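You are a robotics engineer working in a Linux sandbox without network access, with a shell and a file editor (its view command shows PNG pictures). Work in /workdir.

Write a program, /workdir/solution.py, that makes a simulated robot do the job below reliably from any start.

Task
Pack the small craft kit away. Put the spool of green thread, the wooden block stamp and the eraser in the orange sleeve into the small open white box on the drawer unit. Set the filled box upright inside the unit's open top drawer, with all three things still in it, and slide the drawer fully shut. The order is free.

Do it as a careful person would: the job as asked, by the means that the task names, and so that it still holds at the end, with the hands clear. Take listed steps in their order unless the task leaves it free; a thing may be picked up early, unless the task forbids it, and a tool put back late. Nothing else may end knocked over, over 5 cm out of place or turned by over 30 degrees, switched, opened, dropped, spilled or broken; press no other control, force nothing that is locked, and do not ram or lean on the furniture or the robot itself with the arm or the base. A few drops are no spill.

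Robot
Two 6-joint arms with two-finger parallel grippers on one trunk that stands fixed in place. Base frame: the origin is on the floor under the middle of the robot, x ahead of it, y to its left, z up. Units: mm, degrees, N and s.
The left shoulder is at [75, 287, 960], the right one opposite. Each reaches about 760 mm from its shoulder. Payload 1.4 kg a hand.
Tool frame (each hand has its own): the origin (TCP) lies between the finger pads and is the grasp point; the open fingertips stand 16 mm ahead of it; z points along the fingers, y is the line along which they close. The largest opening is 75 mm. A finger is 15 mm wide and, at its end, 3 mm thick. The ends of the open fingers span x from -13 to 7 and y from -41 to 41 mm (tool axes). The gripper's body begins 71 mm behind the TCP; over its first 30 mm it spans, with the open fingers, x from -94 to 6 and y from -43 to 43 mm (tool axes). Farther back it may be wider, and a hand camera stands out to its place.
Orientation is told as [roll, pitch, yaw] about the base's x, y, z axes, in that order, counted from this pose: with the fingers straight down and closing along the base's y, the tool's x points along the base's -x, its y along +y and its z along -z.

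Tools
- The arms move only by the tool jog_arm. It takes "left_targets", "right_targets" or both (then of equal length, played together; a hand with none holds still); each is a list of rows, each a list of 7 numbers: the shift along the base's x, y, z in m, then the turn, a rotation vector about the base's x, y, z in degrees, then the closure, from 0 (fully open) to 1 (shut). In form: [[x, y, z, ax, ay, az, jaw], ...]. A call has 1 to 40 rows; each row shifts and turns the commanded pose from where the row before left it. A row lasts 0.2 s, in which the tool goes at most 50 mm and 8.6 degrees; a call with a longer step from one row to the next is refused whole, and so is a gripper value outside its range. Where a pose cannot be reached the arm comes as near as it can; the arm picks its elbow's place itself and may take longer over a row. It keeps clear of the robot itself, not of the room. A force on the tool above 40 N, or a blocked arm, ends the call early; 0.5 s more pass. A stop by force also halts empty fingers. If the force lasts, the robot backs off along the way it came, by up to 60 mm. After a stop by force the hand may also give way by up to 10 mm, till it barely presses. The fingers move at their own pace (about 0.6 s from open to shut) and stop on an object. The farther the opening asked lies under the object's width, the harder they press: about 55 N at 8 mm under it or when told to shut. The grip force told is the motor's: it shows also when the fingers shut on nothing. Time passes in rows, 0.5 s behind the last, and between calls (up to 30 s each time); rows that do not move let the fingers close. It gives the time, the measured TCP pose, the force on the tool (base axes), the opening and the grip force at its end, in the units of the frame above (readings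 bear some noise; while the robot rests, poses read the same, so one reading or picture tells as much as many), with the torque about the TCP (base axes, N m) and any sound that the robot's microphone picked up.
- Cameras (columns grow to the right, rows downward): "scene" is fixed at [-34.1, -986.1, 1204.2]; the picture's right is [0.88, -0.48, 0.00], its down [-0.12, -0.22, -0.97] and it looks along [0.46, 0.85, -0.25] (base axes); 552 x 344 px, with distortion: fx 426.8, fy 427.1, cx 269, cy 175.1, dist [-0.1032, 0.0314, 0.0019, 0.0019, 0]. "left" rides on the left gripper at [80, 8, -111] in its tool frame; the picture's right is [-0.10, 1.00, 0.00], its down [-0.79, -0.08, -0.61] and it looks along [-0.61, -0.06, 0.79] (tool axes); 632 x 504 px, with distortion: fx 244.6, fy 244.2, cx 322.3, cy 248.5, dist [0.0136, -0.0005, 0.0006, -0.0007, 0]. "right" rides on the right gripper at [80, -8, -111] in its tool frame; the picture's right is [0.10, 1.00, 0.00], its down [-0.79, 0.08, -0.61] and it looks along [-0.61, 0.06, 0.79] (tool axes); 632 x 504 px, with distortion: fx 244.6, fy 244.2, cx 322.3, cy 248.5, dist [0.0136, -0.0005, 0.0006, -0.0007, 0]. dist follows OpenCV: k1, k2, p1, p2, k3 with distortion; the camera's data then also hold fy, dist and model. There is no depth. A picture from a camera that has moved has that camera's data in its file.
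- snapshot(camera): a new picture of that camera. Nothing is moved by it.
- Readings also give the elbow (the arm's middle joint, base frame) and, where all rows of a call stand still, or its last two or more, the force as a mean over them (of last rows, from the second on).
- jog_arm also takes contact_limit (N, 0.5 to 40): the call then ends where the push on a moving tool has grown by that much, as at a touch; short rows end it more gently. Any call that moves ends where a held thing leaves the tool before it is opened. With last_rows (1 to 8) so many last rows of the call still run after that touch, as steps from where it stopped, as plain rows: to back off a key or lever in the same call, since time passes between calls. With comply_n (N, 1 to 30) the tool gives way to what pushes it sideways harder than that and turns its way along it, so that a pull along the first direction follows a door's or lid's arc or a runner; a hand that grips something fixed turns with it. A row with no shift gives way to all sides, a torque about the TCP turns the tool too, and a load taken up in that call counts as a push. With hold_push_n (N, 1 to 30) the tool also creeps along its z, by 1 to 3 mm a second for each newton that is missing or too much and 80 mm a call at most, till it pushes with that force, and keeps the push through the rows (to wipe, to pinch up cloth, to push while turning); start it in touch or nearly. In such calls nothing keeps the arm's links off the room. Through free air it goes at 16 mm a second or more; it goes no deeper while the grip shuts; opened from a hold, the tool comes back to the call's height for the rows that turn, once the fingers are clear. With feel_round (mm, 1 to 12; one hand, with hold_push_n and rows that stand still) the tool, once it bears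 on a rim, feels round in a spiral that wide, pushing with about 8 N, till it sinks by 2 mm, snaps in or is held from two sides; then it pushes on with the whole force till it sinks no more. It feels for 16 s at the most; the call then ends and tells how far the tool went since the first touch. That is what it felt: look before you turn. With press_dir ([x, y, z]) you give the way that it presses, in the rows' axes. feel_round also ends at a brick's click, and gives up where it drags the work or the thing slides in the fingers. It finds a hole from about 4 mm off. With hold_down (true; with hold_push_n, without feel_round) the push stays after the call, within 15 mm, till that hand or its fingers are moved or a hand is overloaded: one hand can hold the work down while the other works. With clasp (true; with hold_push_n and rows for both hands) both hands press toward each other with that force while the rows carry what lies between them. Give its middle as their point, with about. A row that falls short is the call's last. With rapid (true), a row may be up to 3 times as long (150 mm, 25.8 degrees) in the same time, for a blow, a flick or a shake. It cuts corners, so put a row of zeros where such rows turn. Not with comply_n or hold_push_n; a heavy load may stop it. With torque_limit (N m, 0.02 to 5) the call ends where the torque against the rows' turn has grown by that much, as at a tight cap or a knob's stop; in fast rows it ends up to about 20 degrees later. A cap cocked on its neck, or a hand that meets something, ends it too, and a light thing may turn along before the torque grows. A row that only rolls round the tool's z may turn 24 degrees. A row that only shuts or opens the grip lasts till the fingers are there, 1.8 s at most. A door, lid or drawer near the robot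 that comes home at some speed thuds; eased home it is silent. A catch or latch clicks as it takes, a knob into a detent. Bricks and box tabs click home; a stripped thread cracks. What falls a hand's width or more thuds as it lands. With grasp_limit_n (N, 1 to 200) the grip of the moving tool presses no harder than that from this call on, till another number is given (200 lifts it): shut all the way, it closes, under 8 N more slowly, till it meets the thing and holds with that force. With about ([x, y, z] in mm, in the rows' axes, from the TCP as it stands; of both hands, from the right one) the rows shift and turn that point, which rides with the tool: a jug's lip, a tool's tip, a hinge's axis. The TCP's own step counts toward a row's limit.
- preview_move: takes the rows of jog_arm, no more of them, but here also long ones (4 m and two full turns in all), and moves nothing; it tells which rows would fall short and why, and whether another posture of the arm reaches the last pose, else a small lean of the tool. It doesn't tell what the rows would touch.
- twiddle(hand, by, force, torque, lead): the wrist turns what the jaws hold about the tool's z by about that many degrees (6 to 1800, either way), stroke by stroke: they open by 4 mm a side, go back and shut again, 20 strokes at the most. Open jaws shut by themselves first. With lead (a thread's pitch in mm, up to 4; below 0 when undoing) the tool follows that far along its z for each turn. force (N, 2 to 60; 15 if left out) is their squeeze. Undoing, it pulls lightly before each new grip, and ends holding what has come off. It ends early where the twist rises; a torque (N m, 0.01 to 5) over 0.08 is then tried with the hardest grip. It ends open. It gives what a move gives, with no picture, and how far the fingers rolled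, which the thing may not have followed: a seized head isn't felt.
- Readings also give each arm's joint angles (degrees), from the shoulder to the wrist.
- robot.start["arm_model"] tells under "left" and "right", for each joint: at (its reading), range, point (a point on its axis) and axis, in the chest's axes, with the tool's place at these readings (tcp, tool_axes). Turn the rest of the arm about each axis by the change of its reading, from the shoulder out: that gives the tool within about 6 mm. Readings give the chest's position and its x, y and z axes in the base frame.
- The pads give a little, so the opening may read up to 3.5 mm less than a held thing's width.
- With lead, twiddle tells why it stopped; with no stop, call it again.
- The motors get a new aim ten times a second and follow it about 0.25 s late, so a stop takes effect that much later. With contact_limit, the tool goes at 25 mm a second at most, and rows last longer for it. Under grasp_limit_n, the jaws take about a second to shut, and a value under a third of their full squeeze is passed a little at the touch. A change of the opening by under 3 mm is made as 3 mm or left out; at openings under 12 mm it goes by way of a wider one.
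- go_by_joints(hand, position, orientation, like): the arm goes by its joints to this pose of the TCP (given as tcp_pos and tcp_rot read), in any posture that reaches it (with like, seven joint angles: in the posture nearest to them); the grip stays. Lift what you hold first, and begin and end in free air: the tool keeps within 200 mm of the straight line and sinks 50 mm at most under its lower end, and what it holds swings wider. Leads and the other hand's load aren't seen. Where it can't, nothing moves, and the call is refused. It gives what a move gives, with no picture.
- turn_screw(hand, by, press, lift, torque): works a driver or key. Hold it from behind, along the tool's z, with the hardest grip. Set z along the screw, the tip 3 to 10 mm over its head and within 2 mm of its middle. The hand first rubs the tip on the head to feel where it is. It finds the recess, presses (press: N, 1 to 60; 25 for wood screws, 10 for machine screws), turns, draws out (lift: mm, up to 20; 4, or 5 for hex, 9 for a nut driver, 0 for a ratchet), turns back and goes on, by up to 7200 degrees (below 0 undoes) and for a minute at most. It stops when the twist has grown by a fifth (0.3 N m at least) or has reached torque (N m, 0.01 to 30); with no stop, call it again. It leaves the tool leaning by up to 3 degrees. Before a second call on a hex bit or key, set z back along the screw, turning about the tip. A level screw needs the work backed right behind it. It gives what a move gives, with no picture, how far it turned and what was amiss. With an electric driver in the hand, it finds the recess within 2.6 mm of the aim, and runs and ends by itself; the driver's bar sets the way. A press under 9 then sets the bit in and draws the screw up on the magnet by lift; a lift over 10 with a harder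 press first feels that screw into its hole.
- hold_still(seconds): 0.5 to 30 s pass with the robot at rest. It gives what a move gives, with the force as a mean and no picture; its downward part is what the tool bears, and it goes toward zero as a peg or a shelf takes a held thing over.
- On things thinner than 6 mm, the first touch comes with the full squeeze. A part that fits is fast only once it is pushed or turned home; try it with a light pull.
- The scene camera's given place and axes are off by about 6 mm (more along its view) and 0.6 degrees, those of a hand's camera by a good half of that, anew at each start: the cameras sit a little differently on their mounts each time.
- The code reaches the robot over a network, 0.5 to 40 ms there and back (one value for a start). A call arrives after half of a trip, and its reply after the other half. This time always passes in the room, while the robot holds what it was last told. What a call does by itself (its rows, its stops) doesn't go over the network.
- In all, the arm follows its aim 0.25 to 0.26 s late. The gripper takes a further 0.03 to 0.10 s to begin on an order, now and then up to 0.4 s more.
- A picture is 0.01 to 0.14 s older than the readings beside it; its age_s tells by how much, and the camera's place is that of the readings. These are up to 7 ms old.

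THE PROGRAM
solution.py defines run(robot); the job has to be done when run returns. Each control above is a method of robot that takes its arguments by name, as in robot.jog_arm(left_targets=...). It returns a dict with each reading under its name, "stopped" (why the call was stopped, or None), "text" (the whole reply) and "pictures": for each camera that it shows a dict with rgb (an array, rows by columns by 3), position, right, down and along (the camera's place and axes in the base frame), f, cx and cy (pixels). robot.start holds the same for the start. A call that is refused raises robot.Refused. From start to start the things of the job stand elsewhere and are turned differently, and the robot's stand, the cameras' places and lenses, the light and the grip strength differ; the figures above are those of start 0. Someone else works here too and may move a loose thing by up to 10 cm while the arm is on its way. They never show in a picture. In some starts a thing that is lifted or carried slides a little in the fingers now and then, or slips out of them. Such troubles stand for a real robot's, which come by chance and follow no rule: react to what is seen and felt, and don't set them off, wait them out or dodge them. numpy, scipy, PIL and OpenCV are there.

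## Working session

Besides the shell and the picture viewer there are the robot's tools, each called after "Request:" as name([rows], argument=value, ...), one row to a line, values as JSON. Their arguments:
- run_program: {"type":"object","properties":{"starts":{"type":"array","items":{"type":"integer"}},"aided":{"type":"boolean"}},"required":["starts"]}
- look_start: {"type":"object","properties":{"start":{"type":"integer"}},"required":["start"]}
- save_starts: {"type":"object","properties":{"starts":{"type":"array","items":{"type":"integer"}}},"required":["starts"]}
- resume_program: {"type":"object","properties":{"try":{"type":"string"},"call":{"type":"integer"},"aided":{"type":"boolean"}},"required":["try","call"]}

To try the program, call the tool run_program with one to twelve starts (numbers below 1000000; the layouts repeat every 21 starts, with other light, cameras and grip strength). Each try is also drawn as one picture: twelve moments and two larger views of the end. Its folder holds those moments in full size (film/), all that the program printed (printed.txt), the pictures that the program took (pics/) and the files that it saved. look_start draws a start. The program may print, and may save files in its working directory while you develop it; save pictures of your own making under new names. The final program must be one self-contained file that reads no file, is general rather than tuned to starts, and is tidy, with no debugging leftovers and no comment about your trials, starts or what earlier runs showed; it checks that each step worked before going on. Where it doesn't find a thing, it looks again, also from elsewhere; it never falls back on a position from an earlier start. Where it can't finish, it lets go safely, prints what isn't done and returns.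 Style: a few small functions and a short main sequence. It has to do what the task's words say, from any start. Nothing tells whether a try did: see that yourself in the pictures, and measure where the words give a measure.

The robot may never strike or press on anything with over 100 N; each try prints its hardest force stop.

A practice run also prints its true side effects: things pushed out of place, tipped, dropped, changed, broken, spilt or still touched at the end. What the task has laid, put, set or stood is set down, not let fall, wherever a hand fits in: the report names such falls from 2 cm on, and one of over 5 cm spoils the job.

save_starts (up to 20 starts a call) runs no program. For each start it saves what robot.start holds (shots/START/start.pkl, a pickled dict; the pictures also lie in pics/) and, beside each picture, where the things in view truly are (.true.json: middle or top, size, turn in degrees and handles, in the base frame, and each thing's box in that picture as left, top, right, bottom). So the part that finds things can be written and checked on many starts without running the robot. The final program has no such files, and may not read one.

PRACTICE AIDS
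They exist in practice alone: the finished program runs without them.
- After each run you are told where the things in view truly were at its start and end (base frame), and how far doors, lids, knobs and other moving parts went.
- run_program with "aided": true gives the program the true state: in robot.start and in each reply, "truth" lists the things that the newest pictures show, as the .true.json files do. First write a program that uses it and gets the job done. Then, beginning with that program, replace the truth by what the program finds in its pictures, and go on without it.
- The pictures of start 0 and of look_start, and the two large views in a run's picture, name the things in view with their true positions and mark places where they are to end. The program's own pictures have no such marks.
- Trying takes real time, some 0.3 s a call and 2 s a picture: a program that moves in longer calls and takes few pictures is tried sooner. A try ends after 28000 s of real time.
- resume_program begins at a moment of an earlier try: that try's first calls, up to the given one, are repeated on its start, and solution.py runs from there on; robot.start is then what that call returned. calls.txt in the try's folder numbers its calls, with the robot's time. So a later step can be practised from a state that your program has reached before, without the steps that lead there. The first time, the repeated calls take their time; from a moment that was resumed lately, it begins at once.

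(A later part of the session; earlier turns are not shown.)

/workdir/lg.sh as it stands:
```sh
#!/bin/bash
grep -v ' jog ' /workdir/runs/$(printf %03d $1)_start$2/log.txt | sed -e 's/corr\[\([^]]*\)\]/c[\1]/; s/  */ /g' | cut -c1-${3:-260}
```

Request:
run_program(starts=[168,170,173,174,176,177,178,181,183,186], aided=true)

```text
start 168: the program ran to its end; ended at 412 s after 281 calls; force stops 1, the hardest at 40 N; side effects: none; picture: runs/024_start168/film.png
truly, at the start (base frame, mm): thread spool middle [699.0, -114.0, 801.0], turned -1.0 degrees; storage box middle [733.0, -1.0, 802.0], turned -165.0 degrees; wood block stamp middle [562.0, -57.0, 793.0], turned -13.0 degrees; eraser middle [708.0, 125.0, 786.0], turned -43.0 degrees; top craft drawer unit drawer inside top [491.0, -30.0, 649.0], turned -90.0 degrees; top craft drawer unit drawer middle [408.0, -30.0, 680.0], slid to 240.0 (shut 0.0, open 335.0); punch plunger middle [409.0, -380.0, 800.0], slid to -0.0 (shut 0.0, open 16.0); punch lever middle [441.0, -380.0, 808.0], turned to -9.0 degrees (shut -9.0, open 2.0); circle punch middle [441.0, -380.0, 784.0], turned -90.0 degrees
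truly, at the end (base frame, mm): thread spool middle [629.0, -36.0, 667.0], turned -90.0 degrees; storage box middle [635.0, -57.0, 671.0], turned 89.0 degrees; wood block stamp middle [634.0, -79.0, 666.0], turned -90.0 degrees; eraser middle [632.0, -80.0, 686.0], turned -132.0 degrees; top craft drawer unit drawer middle [648.0, -30.0, 680.0], slid to -0.0 (shut 0.0, open 335.0); punch plunger middle [409.0, -380.0, 800.0], slid to -0.0 (shut 0.0, open 16.0); punch lever middle [441.0, -380.0, 808.0], turned to -9.0 degrees (shut -9.0, open 2.0); circle punch middle [441.0, -380.0, 784.0], turned -90.0 degrees; orange card strip middle [425.0, -590.0, 760.0], its own corners [[357.0, -619.0, 760.0], [497.0, -606.0, 760.0], [493.0, -562.0, 760.0], [353.0, -574.0, 760.0]], 100% lying open; press crank middle [599.0, -535.0, 863.0], turned to 0.0 degrees (shut 0.0, open 360.0)
truly, parts that move: top craft drawer unit drawer slides from 0 (shut) to 335 (open) mm: 240 at the start, -0 to 240 on the way, -0 at the end; punch plunger slides from 0 (shut) to 16 (open) mm: -0 at the start, -0 to -0 on the way, -0 at the end; punch lever turns from -9 (shut) to 2 (open) degrees: -9 at the start, -9 to -9 on the way, -9 at the end; press crank turns from 0 (shut) to 360 (open) degrees: 0 at the start, 0 to 0 on the way, 0 at the end; stapler arm turns from 0 (shut) to 9 (open) degrees: -0 at the start, -0 to -0 on the way, -0 at the end; press roller turns from 0 (shut) to 360 (open) degrees: 0 at the start, 0 to 0 on the way, 0 at the end; third craft drawer unit drawer slides from 0 (shut) to 335 (open) mm: 0 at the start, 0 to 0 on the way, 0 at the end; second craft drawer unit drawer slides from 0 (shut) to 335 (open) mm: 0 at the start, 0 to 0 on the way, 0 at the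 end
Starting afresh: the right arm stopped: the held thing left the tool
Starting afresh: the left arm stopped: the held thing left the tool
The kit is packed away.

start 170: the program ran to its end; ended at 254 s after 166 calls; force stops 0; side effects: none; picture: runs/024_start170/film.png
truly, at the start (base frame, mm): thread spool middle [720.0, 467.0, 801.0], turned -62.0 degrees; storage box middle [528.0, 498.0, 802.0], turned 100.0 degrees; wood block stamp middle [557.0, 307.0, 793.0], turned 154.0 degrees; eraser middle [479.0, 617.0, 786.0], turned -158.0 degrees; top craft drawer unit drawer inside top [439.0, 326.0, 649.0], turned -45.0 degrees; top craft drawer unit drawer middle [381.0, 267.0, 680.0], slid to 240.0 (shut 0.0, open 335.0); punch plunger middle [629.0, 21.0, 800.0], slid to -0.0 (shut 0.0, open 16.0); punch lever middle [651.0, 43.0, 808.0], turned to -9.0 degrees (shut -9.0, open 2.0)
truly, at the end (base frame, mm): top craft drawer unit drawer middle [550.0, 437.0, 680.0], slid to -0.0 (shut 0.0, open 335.0); punch plunger middle [629.0, 21.0, 800.0], slid to -0.0 (shut 0.0, open 16.0); punch lever middle [651.0, 43.0, 808.0], turned to -9.0 degrees (shut -9.0, open 2.0)
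truly, parts that move: top craft drawer unit drawer slides from 0 (shut) to 335 (open) mm: 240 at the start, 0 to 240 on the way, -0 at the end; punch plunger slides from 0 (shut) to 16 (open) mm: -0 at the start, -0 to -0 on the way, -0 at the end; punch lever turns from -9 (shut) to 2 (open) degrees: -9 at the start, -9 to -9 on the way, -9 at the end; second craft drawer unit drawer slides from 0 (shut) to 335 (open) mm: 0 at the start, 0 to 0 on the way, 0 at the end; stapler arm turns from 0 (shut) to 9 (open) degrees: -0 at the start, -0 to -0 on the way, -0 at the end; press roller turns from 0 (shut) to 360 (open) degrees: 0 at the start, 0 to 0 on the way, 0 at the end; press crank turns from 0 (shut) to 360 (open) degrees: 0 at the start, 0 to 0 on the way, 0 at the end; third craft drawer unit drawer slides from 0 (shut) to 335 (open) mm: 0 at the start, 0 to 0 on the way, 0 at the end
Starting afresh: the left arm stopped: the held thing left the tool
The kit is packed away.

start 173: the program ran to its end; ended at 210 s after 141 calls; force stops 0; side effects: none; picture: runs/024_start173/film.png
truly, at the start (base frame, mm): thread spool middle [542.0, 338.0, 801.0], turned 122.0 degrees; storage box middle [629.0, 503.0, 802.0], turned -150.0 degrees; wood block stamp middle [643.0, 304.0, 793.0], turned 157.0 degrees; eraser middle [524.0, 575.0, 786.0], turned 41.0 degrees; top craft drawer unit drawer inside top [439.0, 326.0, 649.0], turned -45.0 degrees; top craft drawer unit drawer middle [381.0, 267.0, 680.0], slid to 240.0 (shut 0.0, open 335.0); punch plunger middle [629.0, 21.0, 800.0], slid to -0.0 (shut 0.0, open 16.0); punch lever middle [651.0, 43.0, 808.0], turned to -9.0 degrees (shut -9.0, open 2.0)
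truly, at the end (base frame, mm): top craft drawer unit drawer middle [550.0, 437.0, 680.0], slid to -0.0 (shut 0.0, open 335.0); punch plunger middle [629.0, 21.0, 800.0], slid to -0.0 (shut 0.0, open 16.0); punch lever middle [651.0, 43.0, 808.0], turned to -9.0 degrees (shut -9.0, open 2.0); circle punch middle [651.0, 43.0, 784.0], turned -45.0 degrees; orange card strip middle [788.0, -117.0, 760.0], its own corners [[761.0, -185.0, 760.0], [851.0, -78.0, 760.0], [816.0, -49.0, 760.0], [726.0, -156.0, 760.0]], 100% lying open
truly, parts that move: top craft drawer unit drawer slides from 0 (shut) to 335 (open) mm: 240 at the start, -0 to 240 on the way, -0 at the end; punch plunger slides from 0 (shut) to 16 (open) mm: -0 at the start, -0 to -0 on the way, -0 at the end; punch lever turns from -9 (shut) to 2 (open) degrees: -9 at the start, -9 to -9 on the way, -9 at the end; second craft drawer unit drawer slides from 0 (shut) to 335 (open) mm: 0 at the start, 0 to 0 on the way, 0 at the end; press crank turns from 0 (shut) to 360 (open) degrees: 0 at the start, 0 to 0 on the way, 0 at the end; press roller turns from 0 (shut) to 360 (open) degrees: 0 at the start, 0 to 0 on the way, 0 at the end; stapler arm turns from 0 (shut) to 9 (open) degrees: -0 at the start, -0 to -0 on the way, -0 at the end; third craft drawer unit drawer slides from 0 (shut) to 335 (open) mm: 0 at the start, 0 to 0 on the way, 0 at the end
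The kit is packed away.

start 174: the program ran to its end; ended at 450 s after 292 calls; force stops 0; side effects: none; picture: runs/024_start174/film.png
truly, at the start (base frame, mm): thread spool middle [683.0, 511.0, 801.0], turned -115.0 degrees; storage box middle [506.0, 486.0, 802.0], turned 36.0 degrees; wood block stamp middle [626.0, 314.0, 793.0], turned -91.0 degrees; eraser middle [433.0, 535.0, 786.0], turned 48.0 degrees; top craft drawer unit drawer inside top [439.0, 326.0, 649.0], turned -45.0 degrees; top craft drawer unit drawer middle [381.0, 267.0, 680.0], slid to 240.0 (shut 0.0, open 335.0); punch plunger middle [629.0, 21.0, 800.0], slid to -0.0 (shut 0.0, open 16.0); punch lever middle [651.0, 43.0, 808.0], turned to -9.0 degrees (shut -9.0, open 2.0); circle punch middle [651.0, 43.0, 784.0], turned -45.0 degrees
truly, at the end (base frame, mm): top craft drawer unit drawer middle [550.0, 437.0, 680.0], slid to -0.0 (shut 0.0, open 335.0); punch plunger middle [629.0, 21.0, 800.0], slid to -0.0 (shut 0.0, open 16.0); punch lever middle [651.0, 43.0, 808.0], turned to -9.0 degrees (shut -9.0, open 2.0); circle punch middle [651.0, 43.0, 784.0], turned -45.0 degrees
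truly, parts that move: top craft drawer unit drawer slides from 0 (shut) to 335 (open) mm: 240 at the start, 0 to 240 on the way, -0 at the end; punch plunger slides from 0 (shut) to 16 (open) mm: -0 at the start, -0 to -0 on the way, -0 at the end; punch lever turns from -9 (shut) to 2 (open) degrees: -9 at the start, -9 to -9 on the way, -9 at the end; second craft drawer unit drawer slides from 0 (shut) to 335 (open) mm: 0 at the start, 0 to 0 on the way, 0 at the end; third craft drawer unit drawer slides from 0 (shut) to 335 (open) mm: 0 at the start, 0 to 0 on the way, 0 at the end; stapler arm turns from 0 (shut) to 9 (open) degrees: -0 at the start, -0 to -0 on the way, -0 at the end; press crank turns from 0 (shut) to 360 (open) degrees: 0 at the start, 0 to 0 on the way, 0 at the end; press roller turns from 0 (shut) to 360 (open) degrees: 0 at the start, 0 to 0 on the way, 0 at the end
Starting afresh: the left arm stopped: the held thing left the tool
Starting afresh: the left arm stopped: the held thing left the tool
The kit is packed away.

start 176: the program ran to its end; ended at 367 s after 239 calls; force stops 0; side effects: none; picture: runs/024_start176/film.png
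truly, at the start (base frame, mm): thread spool middle [731.0, -181.0, 801.0], turned 126.0 degrees; storage box middle [637.0, -27.0, 802.0], turned -163.0 degrees; wood block stamp middle [500.0, -44.0, 793.0], turned 89.0 degrees; eraser middle [552.0, 132.0, 786.0], turned -132.0 degrees; top craft drawer unit drawer inside top [441.0, -30.0, 649.0], turned -90.0 degrees; top craft drawer unit drawer middle [358.0, -30.0, 680.0], slid to 240.0 (shut 0.0, open 335.0); punch plunger middle [359.0, -380.0, 800.0], slid to -0.0 (shut 0.0, open 16.0); punch lever middle [391.0, -380.0, 808.0], turned to -9.0 degrees (shut -9.0, open 2.0); circle punch middle [391.0, -380.0, 784.0], turned -90.0 degrees; orange card strip middle [375.0, -590.0, 760.0], its own corners [[307.0, -619.0, 760.0], [447.0, -606.0, 760.0], [443.0, -562.0, 760.0], [303.0, -574.0, 760.0]], 100% lying open; press crank middle [549.0, -535.0, 863.0], turned to 0.0 degrees (shut 0.0, open 360.0); brown kraft card middle [385.0, -715.0, 760.0], its own corners [[308.0, -764.0, 760.0], [456.0, -771.0, 760.0], [462.0, -667.0, 760.0], [314.0, -659.0, 760.0]], 100% lying open
truly, at the end (base frame, mm): thread spool middle [606.0, 53.0, 674.0], turned -31.0 degrees; storage box middle [636.0, 12.0, 671.0], turned -91.0 degrees; wood block stamp middle [633.0, -13.0, 666.0], turned 88.0 degrees; top craft drawer unit drawer middle [598.0, -30.0, 680.0], slid to -0.0 (shut 0.0, open 335.0); punch plunger middle [359.0, -380.0, 800.0], slid to -0.0 (shut 0.0, open 16.0); punch lever middle [391.0, -380.0, 808.0], turned to -9.0 degrees (shut -9.0, open 2.0); circle punch middle [391.0, -380.0, 784.0], turned -90.0 degrees; press crank middle [549.0, -535.0, 863.0], turned to 0.0 degrees (shut 0.0,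 open 360.0); orange card strip middle [375.0, -590.0, 760.0], its own corners [[307.0, -619.0, 760.0], [447.0, -606.0, 760.0], [443.0, -562.0, 760.0], [303.0, -574.0, 760.0]], 100% lying open
truly, parts that move: top craft drawer unit drawer slides from 0 (shut) to 335 (open) mm: 240 at the start, -0 to 240 on the way, -0 at the end; punch plunger slides from 0 (shut) to 16 (open) mm: -0 at the start, -0 to -0 on the way, -0 at the end; punch lever turns from -9 (shut) to 2 (open) degrees: -9 at the start, -9 to -9 on the way, -9 at the end; press crank turns from 0 (shut) to 360 (open) degrees: 0 at the start, 0 to 0 on the way, 0 at the end; stapler arm turns from 0 (shut) to 9 (open) degrees: -0 at the start, -0 to -0 on the way, -0 at the end; press roller turns from 0 (shut) to 360 (open) degrees: 0 at the start, 0 to 0 on the way, 0 at the end; second craft drawer unit drawer slides from 0 (shut) to 335 (open) mm: 0 at the start, 0 to 0 on the way, 0 at the end; third craft drawer unit drawer slides from 0 (shut) to 335 (open) mm: 0 at the start, 0 to 0 on the way, 0 at the end
Starting afresh: the right arm stopped: the held thing left the tool
Starting afresh: the right arm stopped: the held thing left the tool
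In putting back: the right arm stopped: stopped in row 3 (right hand): the held thing left the tool; the commanded pose is now the measured one
Starting afresh: something is in the left hand's way
The kit is packed away.

start 177: the program ran to its end; ended at 360 s after 236 calls; force stops 0; side effects: eraser was dropped, not set down; eraser was let fall 5 cm into its place; picture: runs/024_start177/film.png
truly, at the start (base frame, mm): thread spool middle [674.0, -242.0, 801.0], turned -93.0 degrees; storage box middle [715.0, -45.0, 802.0], turned 158.0 degrees; wood block stamp middle [566.0, -253.0, 793.0], turned 32.0 degrees; eraser middle [618.0, 72.0, 786.0], turned 15.0 degrees; top craft drawer unit drawer inside top [491.0, -80.0, 649.0], turned -90.0 degrees; top craft drawer unit drawer middle [408.0, -80.0, 680.0], slid to 240.0 (shut 0.0, open 335.0); punch plunger middle [409.0, -430.0, 800.0], slid to -0.0 (shut 0.0, open 16.0); punch lever middle [441.0, -430.0, 808.0], turned to -9.0 degrees (shut -9.0, open 2.0); circle punch middle [441.0, -430.0, 784.0], turned -90.0 degrees
truly, at the end (base frame, mm): thread spool middle [662.0, -4.0, 667.0], turned 80.0 degrees; storage box middle [675.0, -38.0, 671.0], turned -74.0 degrees; wood block stamp middle [683.0, -66.0, 666.0], turned 107.0 degrees; eraser middle [713.0, -53.0, 659.0], turned 106.0 degrees; top craft drawer unit drawer middle [648.0, -80.0, 680.0], slid to -0.0 (shut 0.0, open 335.0); punch plunger middle [409.0, -430.0, 800.0], slid to -0.0 (shut 0.0, open 16.0); punch lever middle [441.0, -430.0, 808.0], turned to -9.0 degrees (shut -9.0, open 2.0); circle punch middle [441.0, -430.0, 784.0], turned -90.0 degrees
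truly, parts that move: top craft drawer unit drawer slides from 0 (shut) to 335 (open) mm: 240 at the start, -0 to 240 on the way, -0 at the end; punch plunger slides from 0 (shut) to 16 (open) mm: -0 at the start, -0 to -0 on the way, -0 at the end; punch lever turns from -9 (shut) to 2 (open) degrees: -9 at the start, -9 to -9 on the way, -9 at the end; second craft drawer unit drawer slides from 0 (shut) to 335 (open) mm: 0 at the start, 0 to 0 on the way, 0 at the end; press roller turns from 0 (shut) to 360 (open) degrees: 0 at the start, 0 to 0 on the way, 0 at the end; press crank turns from 0 (shut) to 360 (open) degrees: 0 at the start, 0 to 0 on the way, 0 at the end; stapler arm turns from 0 (shut) to 9 (open) degrees: -0 at the start, -0 to -0 on the way, -0 at the end; third craft drawer unit drawer slides from 0 (shut) to 335 (open) mm: 0 at the start, 0 to 0 on the way, 0 at the end
Starting afresh: the right arm stopped: the held thing left the tool
Starting afresh: the left arm stopped: the held thing left the tool
The kit is packed away.

start 178: the program ran to its end; ended at 358 s after 249 calls; force stops 0; side effects: none; picture: runs/024_start178/film.png
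truly, at the start (base frame, mm): thread spool middle [733.0, 442.0, 801.0], turned 102.0 degrees; storage box middle [424.0, 490.0, 802.0], turned 142.0 degrees; wood block stamp middle [626.0, 268.0, 793.0], turned 162.0 degrees; eraser middle [504.0, 579.0, 786.0], turned 74.0 degrees; top craft drawer unit drawer inside top [439.0, 326.0, 649.0], turned -45.0 degrees; top craft drawer unit drawer middle [381.0, 267.0, 680.0], slid to 240.0 (shut 0.0, open 335.0); punch plunger middle [629.0, 21.0, 800.0], slid to -0.0 (shut 0.0, open 16.0); punch lever middle [651.0, 43.0, 808.0], turned to -9.0 degrees (shut -9.0, open 2.0)
truly, at the end (base frame, mm): top craft drawer unit drawer middle [550.0, 437.0, 680.0], slid to -0.0 (shut 0.0, open 335.0); punch plunger middle [629.0, 21.0, 800.0], slid to -0.0 (shut 0.0, open 16.0); punch lever middle [651.0, 43.0, 808.0], turned to -9.0 degrees (shut -9.0, open 2.0); circle punch middle [651.0, 43.0, 784.0], turned -45.0 degrees
truly, parts that move: top craft drawer unit drawer slides from 0 (shut) to 335 (open) mm: 240 at the start, -0 to 240 on the way, -0 at the end; punch plunger slides from 0 (shut) to 16 (open) mm: -0 at the start, -0 to -0 on the way, -0 at the end; punch lever turns from -9 (shut) to 2 (open) degrees: -9 at the start, -9 to -9 on the way, -9 at the end; second craft drawer unit drawer slides from 0 (shut) to 335 (open) mm: 0 at the start, 0 to 0 on the way, 0 at the end; stapler arm turns from 0 (shut) to 9 (open) degrees: -0 at the start, -0 to -0 on the way, -0 at the end; press roller turns from 0 (shut) to 360 (open) degrees: 0 at the start, 0 to 0 on the way, 0 at the end; press crank turns from 0 (shut) to 360 (open) degrees: 0 at the start, 0 to 0 on the way, 0 at the end; third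 craft drawer unit drawer slides from 0 (shut) to 335 (open) mm: 0 at the start, 0 to 0 on the way, 0 at the end
Starting afresh: the left arm stopped: the held thing left the tool
Starting afresh: the left arm stopped: the held thing left the tool
The kit is packed away.

start 181: the program ran to its end; ended at 456 s after 310 calls; force stops 0; side effects: keepsake box was dropped, not set down; storage box was let fall 6 cm into its place; picture: runs/024_start181/film.png
truly, at the start (base frame, mm): thread spool middle [752.0, -222.0, 801.0], turned -177.0 degrees; storage box middle [680.0, -113.0, 802.0], turned 172.0 degrees; wood block stamp middle [599.0, -235.0, 793.0], turned 8.0 degrees; eraser middle [672.0, 55.0, 786.0], turned -121.0 degrees; top craft drawer unit drawer inside top [491.0, -80.0, 649.0], turned -90.0 degrees; top craft drawer unit drawer middle [408.0, -80.0, 680.0], slid to 240.0 (shut 0.0, open 335.0); punch plunger middle [409.0, -430.0, 800.0], slid to -0.0 (shut 0.0, open 16.0); punch lever middle [441.0, -430.0, 808.0], turned to -9.0 degrees (shut -9.0, open 2.0); circle punch middle [441.0, -430.0, 784.0], turned -90.0 degrees; orange card strip middle [425.0, -640.0, 760.0], its own corners [[357.0, -669.0, 760.0], [497.0, -656.0, 760.0], [493.0, -612.0, 760.0], [353.0, -624.0, 760.0]], 100% lying open; press crank middle [599.0, -585.0, 863.0], turned to 0.0 degrees (shut 0.0, open 360.0); brown kraft card middle [435.0, -765.0, 760.0], its own corners [[358.0, -814.0, 760.0], [506.0, -821.0, 760.0], [512.0, -717.0, 760.0], [364.0, -709.0, 760.0]], 100% lying open
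truly, at the end (base frame, mm): thread spool middle [636.0, -34.0, 674.0], turned -70.0 degrees; storage box middle [638.0, -69.0, 671.0], turned -90.0 degrees; wood block stamp middle [620.0, -85.0, 666.0], turned 179.0 degrees; eraser middle [627.0, -85.0, 686.0], turned -62.0 degrees; top craft drawer unit drawer middle [648.0, -80.0, 680.0], slid to -0.0 (shut 0.0, open 335.0); punch plunger middle [409.0, -430.0, 800.0], slid to -0.0 (shut 0.0, open 16.0); punch lever middle [441.0, -430.0, 808.0], turned to -9.0 degrees (shut -9.0, open 2.0); circle punch middle [441.0, -430.0, 784.0], turned -90.0 degrees
truly, parts that move: top craft drawer unit drawer slides from 0 (shut) to 335 (open) mm: 240 at the start, -0 to 240 on the way, -0 at the end; punch plunger slides from 0 (shut) to 16 (open) mm: -0 at the start, -0 to -0 on the way, -0 at the end; punch lever turns from -9 (shut) to 2 (open) degrees: -9 at the start, -9 to -9 on the way, -9 at the end; press crank turns from 0 (shut) to 360 (open) degrees: 0 at the start, 0 to 0 on the way, 0 at the end; press roller turns from 0 (shut) to 360 (open) degrees: 0 at the start, 0 to 0 on the way, 0 at the end; second craft drawer unit drawer slides from 0 (shut) to 335 (open) mm: 0 at the start, 0 to 0 on the way, 0 at the end; stapler arm turns from 0 (shut) to 9 (open) degrees: -0 at the start, -0 to -0 on the way, -0 at the end; third craft drawer unit drawer slides from 0 (shut) to 335 (open) mm: 0 at the start, 0 to 0 on the way, 0 at the end
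Starting afresh: the right arm stopped: the held thing left the tool
Starting afresh: the right arm stopped: the held thing left the tool
Starting afresh: the spool lies elsewhere now
The kit is packed away.

start 183: the program ran to its end; ended at 283 s after 168 calls; force stops 0; side effects: thread spool was dropped, not set down; thread spool was let fall 7 cm into its place; picture: runs/024_start183/film.png
truly, at the start (base frame, mm): thread spool middle [585.0, 573.0, 801.0], turned 62.0 degrees; storage box middle [366.0, 508.0, 802.0], turned 137.0 degrees; wood block stamp middle [528.0, 343.0, 793.0], turned 100.0 degrees; eraser middle [482.0, 580.0, 786.0], turned 121.0 degrees; top craft drawer unit drawer inside top [368.0, 397.0, 649.0], turned -45.0 degrees; top craft drawer unit drawer middle [310.0, 338.0, 680.0], slid to 240.0 (shut 0.0, open 335.0); orange card strip middle [718.0, -46.0, 760.0], its own corners [[690.0, -114.0, 760.0], [780.0, -7.0, 760.0], [745.0, 22.0, 760.0], [655.0, -85.0, 760.0]], 100% lying open; punch plunger middle [558.0, 91.0, 800.0], slid to -0.0 (shut 0.0, open 16.0); punch lever middle [580.0, 114.0, 808.0], turned to -9.0 degrees (shut -9.0, open 2.0)
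truly, at the end (base frame, mm): thread spool middle [569.0, 491.0, 674.0], turned 8.0 degrees; storage box middle [535.0, 505.0, 671.0], turned 135.0 degrees; eraser middle [521.0, 520.0, 686.0], turned -45.0 degrees; top craft drawer unit drawer middle [480.0, 508.0, 680.0], slid to -0.0 (shut 0.0, open 335.0); punch lever middle [580.0, 114.0, 808.0], turned to -9.0 degrees (shut -9.0, open 2.0); punch plunger middle [558.0, 91.0, 800.0], slid to -0.0 (shut 0.0, open 16.0); circle punch middle [581.0, 114.0, 784.0], turned -45.0 degrees; orange card strip middle [718.0, -46.0, 760.0], its own corners [[690.0, -114.0, 760.0], [780.0, -7.0, 760.0], [745.0, 22.0, 760.0], [655.0, -85.0, 760.0]], 100% lying open
truly, parts that move: top craft drawer unit drawer slides from 0 (shut) to 335 (open) mm: 240 at the start, -0 to 240 on the way, -0 at the end; punch plunger slides from 0 (shut) to 16 (open) mm: -0 at the start, -0 to -0 on the way, -0 at the end; punch lever turns from -9 (shut) to 2 (open) degrees: -9 at the start, -9 to -9 on the way, -9 at the end; stapler arm turns from 0 (shut) to 9 (open) degrees: -0 at the start, -0 to -0 on the way, -0 at the end; press crank turns from 0 (shut) to 360 (open) degrees: 0 at the start, 0 to 0 on the way, 0 at the end; press roller turns from 0 (shut) to 360 (open) degrees: 0 at the start, 0 to 0 on the way, 0 at the end
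Starting afresh: the left arm stopped: the held thing left the tool
Starting afresh: the left arm stopped: the held thing left the tool
The kit is packed away.

start 186: the program ran to its end; ended at 381 s after 235 calls; force stops 0; side effects: none; picture: runs/024_start186/film.png
truly, at the start (base frame, mm): thread spool middle [666.0, -94.0, 801.0], turned -34.0 degrees; storage box middle [642.0, -5.0, 802.0], turned -2.0 degrees; wood block stamp middle [547.0, -134.0, 793.0], turned -74.0 degrees; eraser middle [568.0, 114.0, 786.0], turned 101.0 degrees; top craft drawer unit drawer inside top [441.0, -30.0, 649.0], turned -90.0 degrees; top craft drawer unit drawer middle [358.0, -30.0, 680.0], slid to 240.0 (shut 0.0, open 335.0); punch plunger middle [359.0, -380.0, 800.0], slid to -0.0 (shut 0.0, open 16.0); punch lever middle [391.0, -380.0, 808.0], turned to -9.0 degrees (shut -9.0, open 2.0); circle punch middle [391.0, -380.0, 784.0], turned -90.0 degrees
truly, at the end (base frame, mm): thread spool middle [588.0, -62.0, 674.0], turned -101.0 degrees; storage box middle [611.0, -82.0, 671.0], turned -61.0 degrees; wood block stamp middle [632.0, -95.0, 666.0], turned -47.0 degrees; eraser middle [634.0, -96.0, 686.0], turned 113.0 degrees; top craft drawer unit drawer middle [598.0, -30.0, 680.0], slid to -0.0 (shut 0.0, open 335.0); punch plunger middle [359.0, -380.0, 800.0], slid to -0.0 (shut 0.0, open 16.0); punch lever middle [391.0, -380.0, 808.0], turned to -9.0 degrees (shut -9.0, open 2.0); circle punch middle [391.0, -380.0, 784.0], turned -90.0 degrees; press crank middle [549.0, -535.0, 863.0], turned to 0.0 degrees (shut 0.0, open 360.0); orange card strip middle [375.0, -590.0, 760.0], its own corners [[307.0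, -619.0, 760.0], [447.0, -606.0, 760.0], [443.0, -562.0, 760.0], [303.0, -574.0, 760.0]], 100% lying open
truly, parts that move: top craft drawer unit drawer slides from 0 (shut) to 335 (open) mm: 240 at the start, -0 to 240 on the way, -0 at the end; punch plunger slides from 0 (shut) to 16 (open) mm: -0 at the start, -0 to -0 on the way, -0 at the end; punch lever turns from -9 (shut) to 2 (open) degrees: -9 at the start, -9 to -9 on the way, -9 at the end; second craft drawer unit drawer slides from 0 (shut) to 335 (open) mm: 0 at the start, 0 to 0 on the way, 0 at the end; press crank turns from 0 (shut) to 360 (open) degrees: 0 at the start, 0 to 0 on the way, 0 at the end; press roller turns from 0 (shut) to 360 (open) degrees: 0 at the start, 0 to 0 on the way, 0 at the end; third craft drawer unit drawer slides from 0 (shut) to 335 (open) mm: 0 at the start, 0 to 0 on the way, 0 at the end; stapler arm turns from 0 (shut) to 9 (open) degrees: -0 at the start, -0 to -0 on the way, -0 at the end
Starting afresh: the right arm stopped: the held thing left the tool
Starting afresh: the left arm stopped: the held thing left the tool
The kit is packed away.
```

```bash
cd /workdir; python sm.py 24 | sed 's/Starting afresh: the \(left\|right\) arm stopped: the held thing left the tool/lost/g'
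```

```text
024_start168 L1:corr[11.3, 12.5, -8.3] 
  1|box>rer l t60 w3 g-7 c11 
  6|spo>box r t55 w28 g-1 c8 <9|INJECT spool (166,-81,95 t55 h-6)> <9|lost> 
  11|sta>box l t35 w32 g-0 c8 
  16|spo>box r t40 w28 g-0 c3 
  21|era>box l t55 w22 g-1 c10 <25|INJECT eraser (86,72,46 t56 h-31)> <25|lost> 
  27|era>box l t50 w22 g-4 c10 
  33|box>wer l t35 w3 g-1 c10 !#277 heard: click !#278 stopped in row 4 (right hand): the force on the tool passed  <44|The kit is packed away.> [ 412| 457] 
024_start170 
  1|spo>box l t55 w28 g-1 c10 
  6|sta>box l t25 w32 g0 c9 
  11|era>box l t25 w22 g0 c9 <13|INJECT eraser (186,184,44 t24 h-22)> <13|lost> 
  15|era>box l t15 w22 g-3 c10 
  21|box>wer l t25 w3 g-2 c12 !#162 heard: click <29|The kit is packed away.> [ 254| 323] 
024_start173 
  1|sta>box l t40 w32 g-1 c6 
  6|era>box l t40 w22 g-0 c10 
  11|spo>box l t30 w28 g0 c10 
  17|box>wer l t35 w3 g-1 c25 !#137 heard: click <25|The kit is packed away.> [ 210| 305] 
024_start174 
  1|era>box l t5 w62 g-6 c9 
  6|spo>box l t55 w28 g-1 c10 <8|INJECT spool (255,-45,107 t54 h6)> <8|lost> 
  10|box>rer l t25 w3 g0 c27 
  15|spo>box l t45 w28 g-0 c9 
  20|box>rer l t25 w3 g0 c27 L23:spoe(-29,15,2 y0) 
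  25|sta>rer l t25 w54 g-3 c10 
  30|sta>box l t15 w32 g-1 c3 <32|INJECT stamp (133,136,106 t15 h-3)> !#175 heard: thud <32|lost> 
  34|box>rer l t25 w3 g0 c27 L37:spoe(-27,11,2 y0) L38:spoe(-25,11,0 y0) 
  39|sta>box l t25 w54 g-3 c4 
  45|box>wer l t25 w3 g-2 c19 L48:stae(-13,2,1 y-1),erae(-10,9,1 y2),spoe(-15,0,2 y0) L49:stae(-12,2,-1 y0),erae(-10,9,-1 y3),spoe(-15,1,-1 y0) L50:erae(0,3,11 y-3),spoe(-0,6,11 y0) L51:stae(-10,-2,2 y1),erae(-1,3,11 y-3),spoe(-0,5,11 y0) !#288 heard: click <53|The kit is packed away.> [ 450| 521] 
024_start176 
  1|sta>box r t40 w32 g-1 c6 
  6|spo>box r t55 w28 g-1 c9 <8|INJECT spool (202,-24,116 t56 h14)> <8|lost> 
  10|era>box r t50 w22 g-1 c10 
  16|box>wer r t40 w3 g-1 c14 <18|INJECT box (145,-56,45 t36 h16)> <18|lost> !#103 stopped in row 3 (right hand): the held thing left the tool; <18|In putting back: the right arm stopped: stopped in row 3 (right hand): the held thing left the tool; the commanded pose is now the measured one> L19:stae(53,8,-0 y1),erae(39,12,-1 y1),spoe(-14,-7,12 y0) L20:stae(22,7,-0 y3),erae(34,12,-1 y2),spoe(-13,-8,12 y0) L21:stae(23,7,-0 y1),erae(34,11,-1 y1),spoe(-11,-9,12 y0) 
  21|box>wer l t50 w3 g-1 c19 L22:stae(26,8,-0 y2) L23:stae(-11,-8,-0 y-0) <23|Starting afresh: something is in the left hand's way> L24:stae(-13,-4,-0 y1) L25:stae(-13,-5,-0 y1),erae(34,14,-1 y-0) L26:stae(-14,-4,-0 y0) L27:era? L28:era? L29:era? L30:era? L31:era? L32:era? L33:era? L34:era? 
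  34|box>wer r t45 w3 g-2 c24 L35:erae(27,5,-1 y1) L40:erae(3,-2,11 y0) L41:erae(-1,-1,11 y3) L42:erae(2,-3,11 y3) !#235 heard: click <46|The kit is packed away.> [ 367| 421] 
024_start177 L1:corr[-19.9, 2.2, 1.9] 
  1|box>rer r t55 w3 g-4 c18 
  6|spo>box r t40 w28 g-0 c12 <8|INJECT spool (132,-120,118 t39 h-0)> !#54 heard: thud <8|lost> 
  10|spo>box r t45 w43 g-6 c2 
  15|sta>box r t25 w32 g-2 c9 
  20|era>box l t35 w22 g-1 c9 L21:corr[-15.2, 13.9, -7.7] <23|INJECT eraser (45,29,87 t35 h-28)> <23|lost> L24:era? L25:era? L26:erae(17,10,-1 y2) L27:erae(21,10,-1 y-1) L28:erae(20,13,-1 y-1) 
  28|box>wer r t35 w3 g-0 c22 L34:erae(-5,-0,26 y2) !#233 heard: click <39|The kit is packed away.> [ 360| 439] 
024_start178 
  2|spo>box l t55 w28 g-2 c9 <4|INJECT spool (246,-123,36 t54 h-30)> <4|lost> 
  7|era>box l t25 w22 g0 c9 <9|INJECT eraser (139,121,106 t25 h14)> <9|lost> 
  11|spo>box l t60 w28 g-8 c10 
  16|sta>box l t25 w32 g-1 c9 
  21|box>rer l t25 w3 g0 c27 
  26|era>rer l t25 w12 g0 c10 
  31|era>box l t25 w12 g-1 c2 
  37|box>wer l t10 w3 g-2 c17 !#245 heard: click <45|The kit is packed away.> [ 358| 449] 
024_start181 L1:corr[4.5, -12.9, -1.9] 
  2|sta>box r t40 w32 g-1 c6 <4|INJECT stamp (76,-156,25 t39 h5)> <4|lost> 
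  7|box>rer r t40 w3 g-0 c27 <9|INJECT box (81,-39,111 t39 h-21)> <9|lost> 
  11|sta>box r t45 w32 g-4 c10 
  16|box>rer r t35 w3 g-0 c27 
  21|era>rer l t50 w62 g-6 c10 L23:spoe(15,-25,0 y0) L27:spoe(16,-25,0 y0) 
  27|spo>box r t55 w28 g-4 c6 <28|Starting afresh: the spool lies elsewhere now> 
  29|spo>box r t55 w28 g-4 c9 
  34|era>box r t40 w22 g-1 c10 
  40|box>wer r t30 w3 g-0 c12 !#306 heard: click <51|The kit is packed away.> [ 456| 505] 
024_start183 L1:corr[5.0, -3.5, 14.7] 
  2|spo>box l t35 w28 g-0 c9 <5|INJECT spool (53,52,104 t36 h-81)> <5|lost> 
  7|sta>box l t25 w32 g0 c9 
  12|era>box l t40 w22 g-3 c10 <14|INJECT eraser (153,53,132 t40 h47)> <14|lost> 
  16|era>box l t15 w22 g-6 c10 
  22|box>wer l t25 w3 g0 c27 L25:boxe(3,11,-1 y0),erae(5,10,-1 y0),spoe(5,10,-1 y0) L26:boxe(2,13,2 y1),stae(3,11,1 y3),erae(3,12,1 y1),spoe(6,12,1 y0) L29:corr[-17.9, -5.2, 1.9] !#164 heard: click <30|The kit is packed away.> [ 283| 354] 
024_start186 
  1|sta>box r t40 w32 g-3 c4 <3|INJECT stamp (61,-102,22 t40 h-61)> <3|lost> 
  6|sta>box l t50 w32 g-4 c4 <9|INJECT stamp (100,-47,103 t49 h-42)> !#54 heard: thud <9|lost> 
  12|sta>box r t55 w32 g-6 c4 
  17|era>box l t50 w22 g-2 c8 
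  22|spo>box r t45 w28 g-1 c5 
  28|box>wer l t45 w3 g-2 c15 !#232 heard: click <39|The kit is packed away.> [ 381| 442] 
```

```bash
cd /workdir && ls && wc -l parts/* && cat build.py && ./lg.sh 024 168 200 | tail -40
```

```text
build.py
core.py
debug.py
dev.py
devfit.py
dv.py
ed.py
exp1.py
inject.py
kin.py
lg.sh
lib0.py
m.py
parts
pics
rp.py
runs
shots
sim_plan.py
sm.py
solution.py
start0
tools_mont.py
tools_sum.py
viz
  224 parts/p1_shapes.py
  194 parts/p2_vision.py
  274 parts/p3_arm.py
  246 parts/p4_kit.py
  272 parts/p5_plan.py
  296 parts/p6_task.py
 1506 total
import glob,sys
core=''.join(open(f).read() for f in sorted(glob.glob('/workdir/parts/p*.py')))
open('/workdir/core.py','w').write(core)
if len(sys.argv)>1:
    open('/workdir/solution.py','w').write(core+''.join('\n'+open(f).read() for f in sys.argv[1:] if f!='final'))grep: /workdir/runs/020_start168/log.txt: No such file or directory
```

```bash
cd /workdir && cat parts/p6_task.py
```

```text
# ---------------------------------------------------------------- handling

def take_turn(kit, arm):
    """Move the other arm out of the way, and let this one get its bearings before its first task."""
    for other in kit.arms:
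        if other is not arm:
            other.park()
    kit.busy = arm
    if arm.sighted_at is None:
        look_at(kit, (130, 0, 0), 400, 38, [arm])


def look_at(kit, point, distance, steep, arms=None):
    view = best_view(kit, arms or kit.arms, np.array(point), distance, steep)
    if view is not None:
        arm, pose = view
        if arms is None:
            take_turn(kit, arm)
        arm.rise()
        arm.open(75)
        arm.travel(pose, 15)
        return kit.look(arm), arm.pose @ arm.mount


def survey(kit):
    """Look closely at each thing whose pose is rough, and from one side after another for missing ones."""
    views = [((130, 0, 0), 330, 38), ((200, 110, 0), 260, 40), ((200, -110, 0), 260, 40), ((60, 120, 0), 240, 25),
             ((60, -120, 0), 240, 25), ((-110, 0, DRAWER_FLOOR), 330, 5), ((300, 0, 0), 300, 50)]
    if kit.box.pose is not None:
        views.insert(1, (kit.box.pose[:3, 3], 230, 0))
    for _ in range(20):
        rough = next((thing for thing in kit.things if thing.pose is not None and thing.doubt == ROUGH), None)
        if rough is not None:
            if look_at(kit, rough.pose[:3, 3], 250, 20) and not rough.seen and rough.inside is None:
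                kit.shift(rough, None)
            elif rough.doubt == ROUGH:
                rough.doubt = 4
        elif kit.missing() and views:
            look_at(kit, *views.pop(0))
    if kit.box.pose is None:
        raise Trouble("the box is not in sight")


def descend(arm, pose):
    """Go down to a pose from above it, with a halt on the way to take out the soft arm's drift."""
    top = arm.raised(pose)
    arm.settle(top, 4, 2)
    for stage in [level(z=25) @ pose] * int(top[2, 3] > pose[2, 3] + 35) + [pose]:
        arm.lower(stage)
        arm.settle(stage, 3)


def home_in(kit, arm, pose, aim, short):
    """Bring the hand to just short of a pose, which aim tells anew after each look."""
    for _ in range(5):
        arm.travel(pose)
        for high in True, False:
            kit.look(arm)
            pose, last = aim(), pose
            if np.linalg.norm((pose - last)[:3, 3]) + 40 * np.linalg.norm((pose - last)[:3, 1]) > 16:
                break
            if high:
                descend(arm, level(z=short) @ pose)
            else:
                arm.settle(level(z=short) @ pose)
        else:
            return pose
    raise Trouble("the hand's aim keeps changing")


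def drift(kit, thing, before):
    """The shift and turn of a thing from where it was seen before, which have to be small."""
    if thing.pose is None:
        raise Trouble(f"the {thing.name} is not where it was")
    turn = bearing((thing.pose @ inverse(before))[:3, 0])
    if thing is kit.spool and abs(thing.pose[2, 2]) > .7:
        turn = 0
    if np.linalg.norm((thing.pose - before)[:3, 3]) > 12 or abs(turn) > 12 or abs(thing.height() - thing.height(before)) > 3:
        raise Trouble(f"the {thing.name} lies elsewhere now")
    return level(*thing.pose[:3, 3], turn) @ level(*-before[:3, 3])


def pick_up(kit, thing, grasp):
    arm, before = grasp.arm, thing.pose
    kit.tried.append(grasp.tool)
    take_turn(kit, arm)
    arm.rise()
    arm.open(grasp.gap)
    home_in(kit, arm, grasp.tool, lambda: drift(kit, thing, before) @ grasp.tool, 0)
    held = drift(kit, thing, before) @ grasp.tool @ grasp.grip
    arm.open(0)
    if not .4 * grasp.width < arm.gap < grasp.width + 5:
        arm.open(grasp.gap)
        raise Trouble(f"the fingers missed the {thing.name}")
    arm.load, arm.grip, arm.taken_at = thing, inverse(arm.pose) @ held, arm.pose
    arm.rise()


def release(kit, arm, room):
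    kit.shift(arm.load, arm.load_set_down())
    arm.load = None
    arm.open(arm.gap + 2 * np.clip(room, 4.5, 14))
    arm.rise()


def set_down(kit, thing, move, where):
    """Keep as near to the planned move as the grip and the places allow when they are seen afresh."""
    arm, frame = move.grasp.arm, kit.box if where is in_box else kit.unit
    planned = inverse(frame.pose) @ move.tool

    def aim():
        nonlocal move, planned
        if arm.gap < EMPTY or frame.pose is None:
            raise Trouble(f"the {thing.name} or its place is gone")
        grasp = move.grasp._replace(grip=inverse(arm.pose) @ arm.load_set_down())
        poses, merit = where(kit, thing)
        off = np.linalg.norm((poses @ inverse(grasp.grip) - frame.pose @ planned)[:, :3], axis=1)
        moves = placings(kit, thing, grasp, poses, merit - off @ (0, 12, 0, .3), 400, 5)
        if not moves:
            raise Trouble(f"no room for the {thing.name}")
        move = max(moves, key=lambda other: other.value)
        planned = inverse(frame.pose) @ move.tool
        return move.tool

    pose = home_in(kit, arm, move.tool, aim, 13)
    arm.touch_down(level(z=2) @ pose, max(20 - (pose @ move.grasp.grip - move.place)[2, 3], 8))
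    release(kit, arm, move.clear + 1)
    kit.shift(thing, move.place)
    thing.doubt = 4
    kit.look(arm)


def carry(kit, thing, move, where):
    pick_up(kit, thing, move.grasp)
    set_down(kit, thing, move, where)


def drag(kit, thing):
    """Draw a thing that is too far away to be grasped toward the robot with the fingertips."""
    plan, before = best_drag(kit, thing), thing.pose
    if plan is None:
        return False
    arm, pose, way = plan
    take_turn(kit, arm)
    arm.rise()
    arm.open(0)
    pose = home_in(kit, arm, pose, lambda: level(*(drift(kit, thing, before) @ before - before)[:3, 3]) @ pose, 14)
    arm.lower(pose)
    pose = level(z=-PRESS * (thing is not kit.box)) @ pose
    arm.go([level(*way * k) @ pose for k in np.linspace(0, 1, 12)], 6)
    kit.shift(thing, level(*way) @ thing.pose)
    thing.doubt = ROUGH
    look_at(kit, thing.pose[:3, 3], 260, 35)
    return True


def let_go(kit):
    """Put back what a hand still holds, doubt where the things are, and raise the hands."""
    for arm in kit.arms:
        if arm.load is not None:
            thing = arm.load
            arm.rest()
            lost = arm.gap < EMPTY
            if not lost:
                try:
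                    arm.travel(arm.taken_at)
                    kit.look(arm)
                    arm.touch_down(arm.taken_at, np.inf)
                except Trouble as trouble:
                    print("In putting back:", trouble)
                    lost = True
            release(kit, arm, 8)
            if lost:
                kit.shift(thing, None)
        arm.rise()
    for thing in [kit.box] + kit.loose():
        thing.doubt = ROUGH


# ---------------------------------------------------------------- the job

def bring_nearer(kit, thing):
    moves = all_moves(kit, thing, nearer)
    if moves and np.linalg.norm((moves[0].place - thing.pose)[:3]) > 25:
        carry(kit, thing, moves[0], nearer)
        return True
    return False


def out_of_reach(kit, thing):
    return not any(grasps(kit, arm, thing, kit.things) for arm in kit.arms)


def pack_one(kit, fetched):
    """Put one more item in the box, or else bring the box or an item to where that is easier."""
    for thing in [kit.box] + kit.loose():
        if out_of_reach(kit, thing) and drag(kit, thing):
            return
    moves = {item: all_moves(kit, item, in_box) for item in kit.loose()}
    item, move, value = next_packing(kit, moves)
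    if value < -6 * len(moves) - 2:
        awkward = [other for other in moves if not moves[other] or moves[other][0].value < -8]
        for thing in [kit.box] * (item is None or not kit.stowed()) + awkward:
            if thing not in fetched and bring_nearer(kit, thing):
                fetched.append(thing)
                return
    fetched.clear()
    if item is not None:
        carry(kit, item, move, in_box)
    elif not any(drag(kit, thing) for thing in moves):
        raise Trouble("no way to pack the " + ", ".join(i.name for i in moves))


def stow_box(kit):
    moves = all_moves(kit, kit.box, in_drawer)
    if moves:
        carry(kit, kit.box, moves[0], in_drawer)
    elif not bring_nearer(kit, kit.box) and not drag(kit, kit.box):
        raise Trouble("no way to carry the box")


def pack(kit, fetched):
    """One step toward a filled box in the drawer. Tells whether that is reached."""
    take_turn(kit, kit.busy or kit.near_arm(kit.box))
    survey(kit)
    if not kit.loose():
        look_at(kit, kit.box.pose[:3, 3], 230, 0)
        for item in kit.packed():
            if not item.seen:
                kit.shift(item, None)
        survey(kit)
    if kit.loose():
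        pack_one(kit, fetched)
    elif not kit.stowed():
        stow_box(kit)
    else:
        return True
    return False


def shut_drawer(kit):
    """Push the drawer in as far as one pose of the hand allows. Tells whether it is then shut."""
    push, before = best_push(kit), kit.drawer.pose[0, 3]
    if push is None:
        raise Trouble("no way to push the drawer")
    arm, pose, way = push
    start = level(-PUSH_START) @ pose
    take_turn(kit, arm)
    arm.rise()
    arm.open(0)
    home_in(kit, arm, start, lambda: start, 0)
    stalls, arm.clicked = 0, False
    arm.go([level(x) @ pose for x in np.arange(0, way - 10, 10)], 12)
    while before + way > -1 and stalls < (1 if arm.clicked else 5) and (arm.pose - pose)[0, 3] < way + 20:
        reached = (arm.pose - pose)[0, 3]
        arm.follow([level(reached + 12) @ pose], 4, contact_limit=20)
        stalls += (arm.pose - pose)[0, 3] < reached + 3
    front = min(before + (arm.pose - pose)[0, 3], 0)
    kit.drawer.pose = level(front)
    kit.shift(kit.box, level(front - before) @ kit.box.pose)
    arm.go([level(-35 - 12 * stalls) @ arm.pose], 15)
    if arm.clicked and front > -15:
        return True
    view = look_at(kit, (front, 0, -22), 280, 15)
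    if view is not None:
        kit.drawer.pose = level(min(-kit.find_opening(*view, np.arange(0, 340, 2)), front))
    return kit.drawer.pose[0, 3] > -7


def persist(kit, step, tries, *args):
    """Repeat a step until it tells that its aim is reached, starting afresh after any trouble."""
    for _ in range(tries):
        try:
            if step(kit, *args):
                return
        except Trouble as trouble:
            print("Starting afresh:", trouble)
            let_go(kit)
    raise Trouble("too many attempts")


def run(robot):
    kit, todo = Kit(robot), ["the filled box is not in the drawer", "the drawer is not shut"]
    try:
        kit.find_unit(robot.start["pictures"]["scene"])
        persist(kit, pack, 26, [])
        todo[:1] = [f"the {name} was not seen in the box" for name in kit.missing()]
        persist(kit, shut_drawer, 5)
        todo.pop()
        for arm in kit.arms:
            arm.park()
    except (Trouble, robot.Refused) as trouble:
        print("Stopped:", trouble)
    print("Not done: " + "; ".join(todo) if todo else "The kit is packed away.")
```

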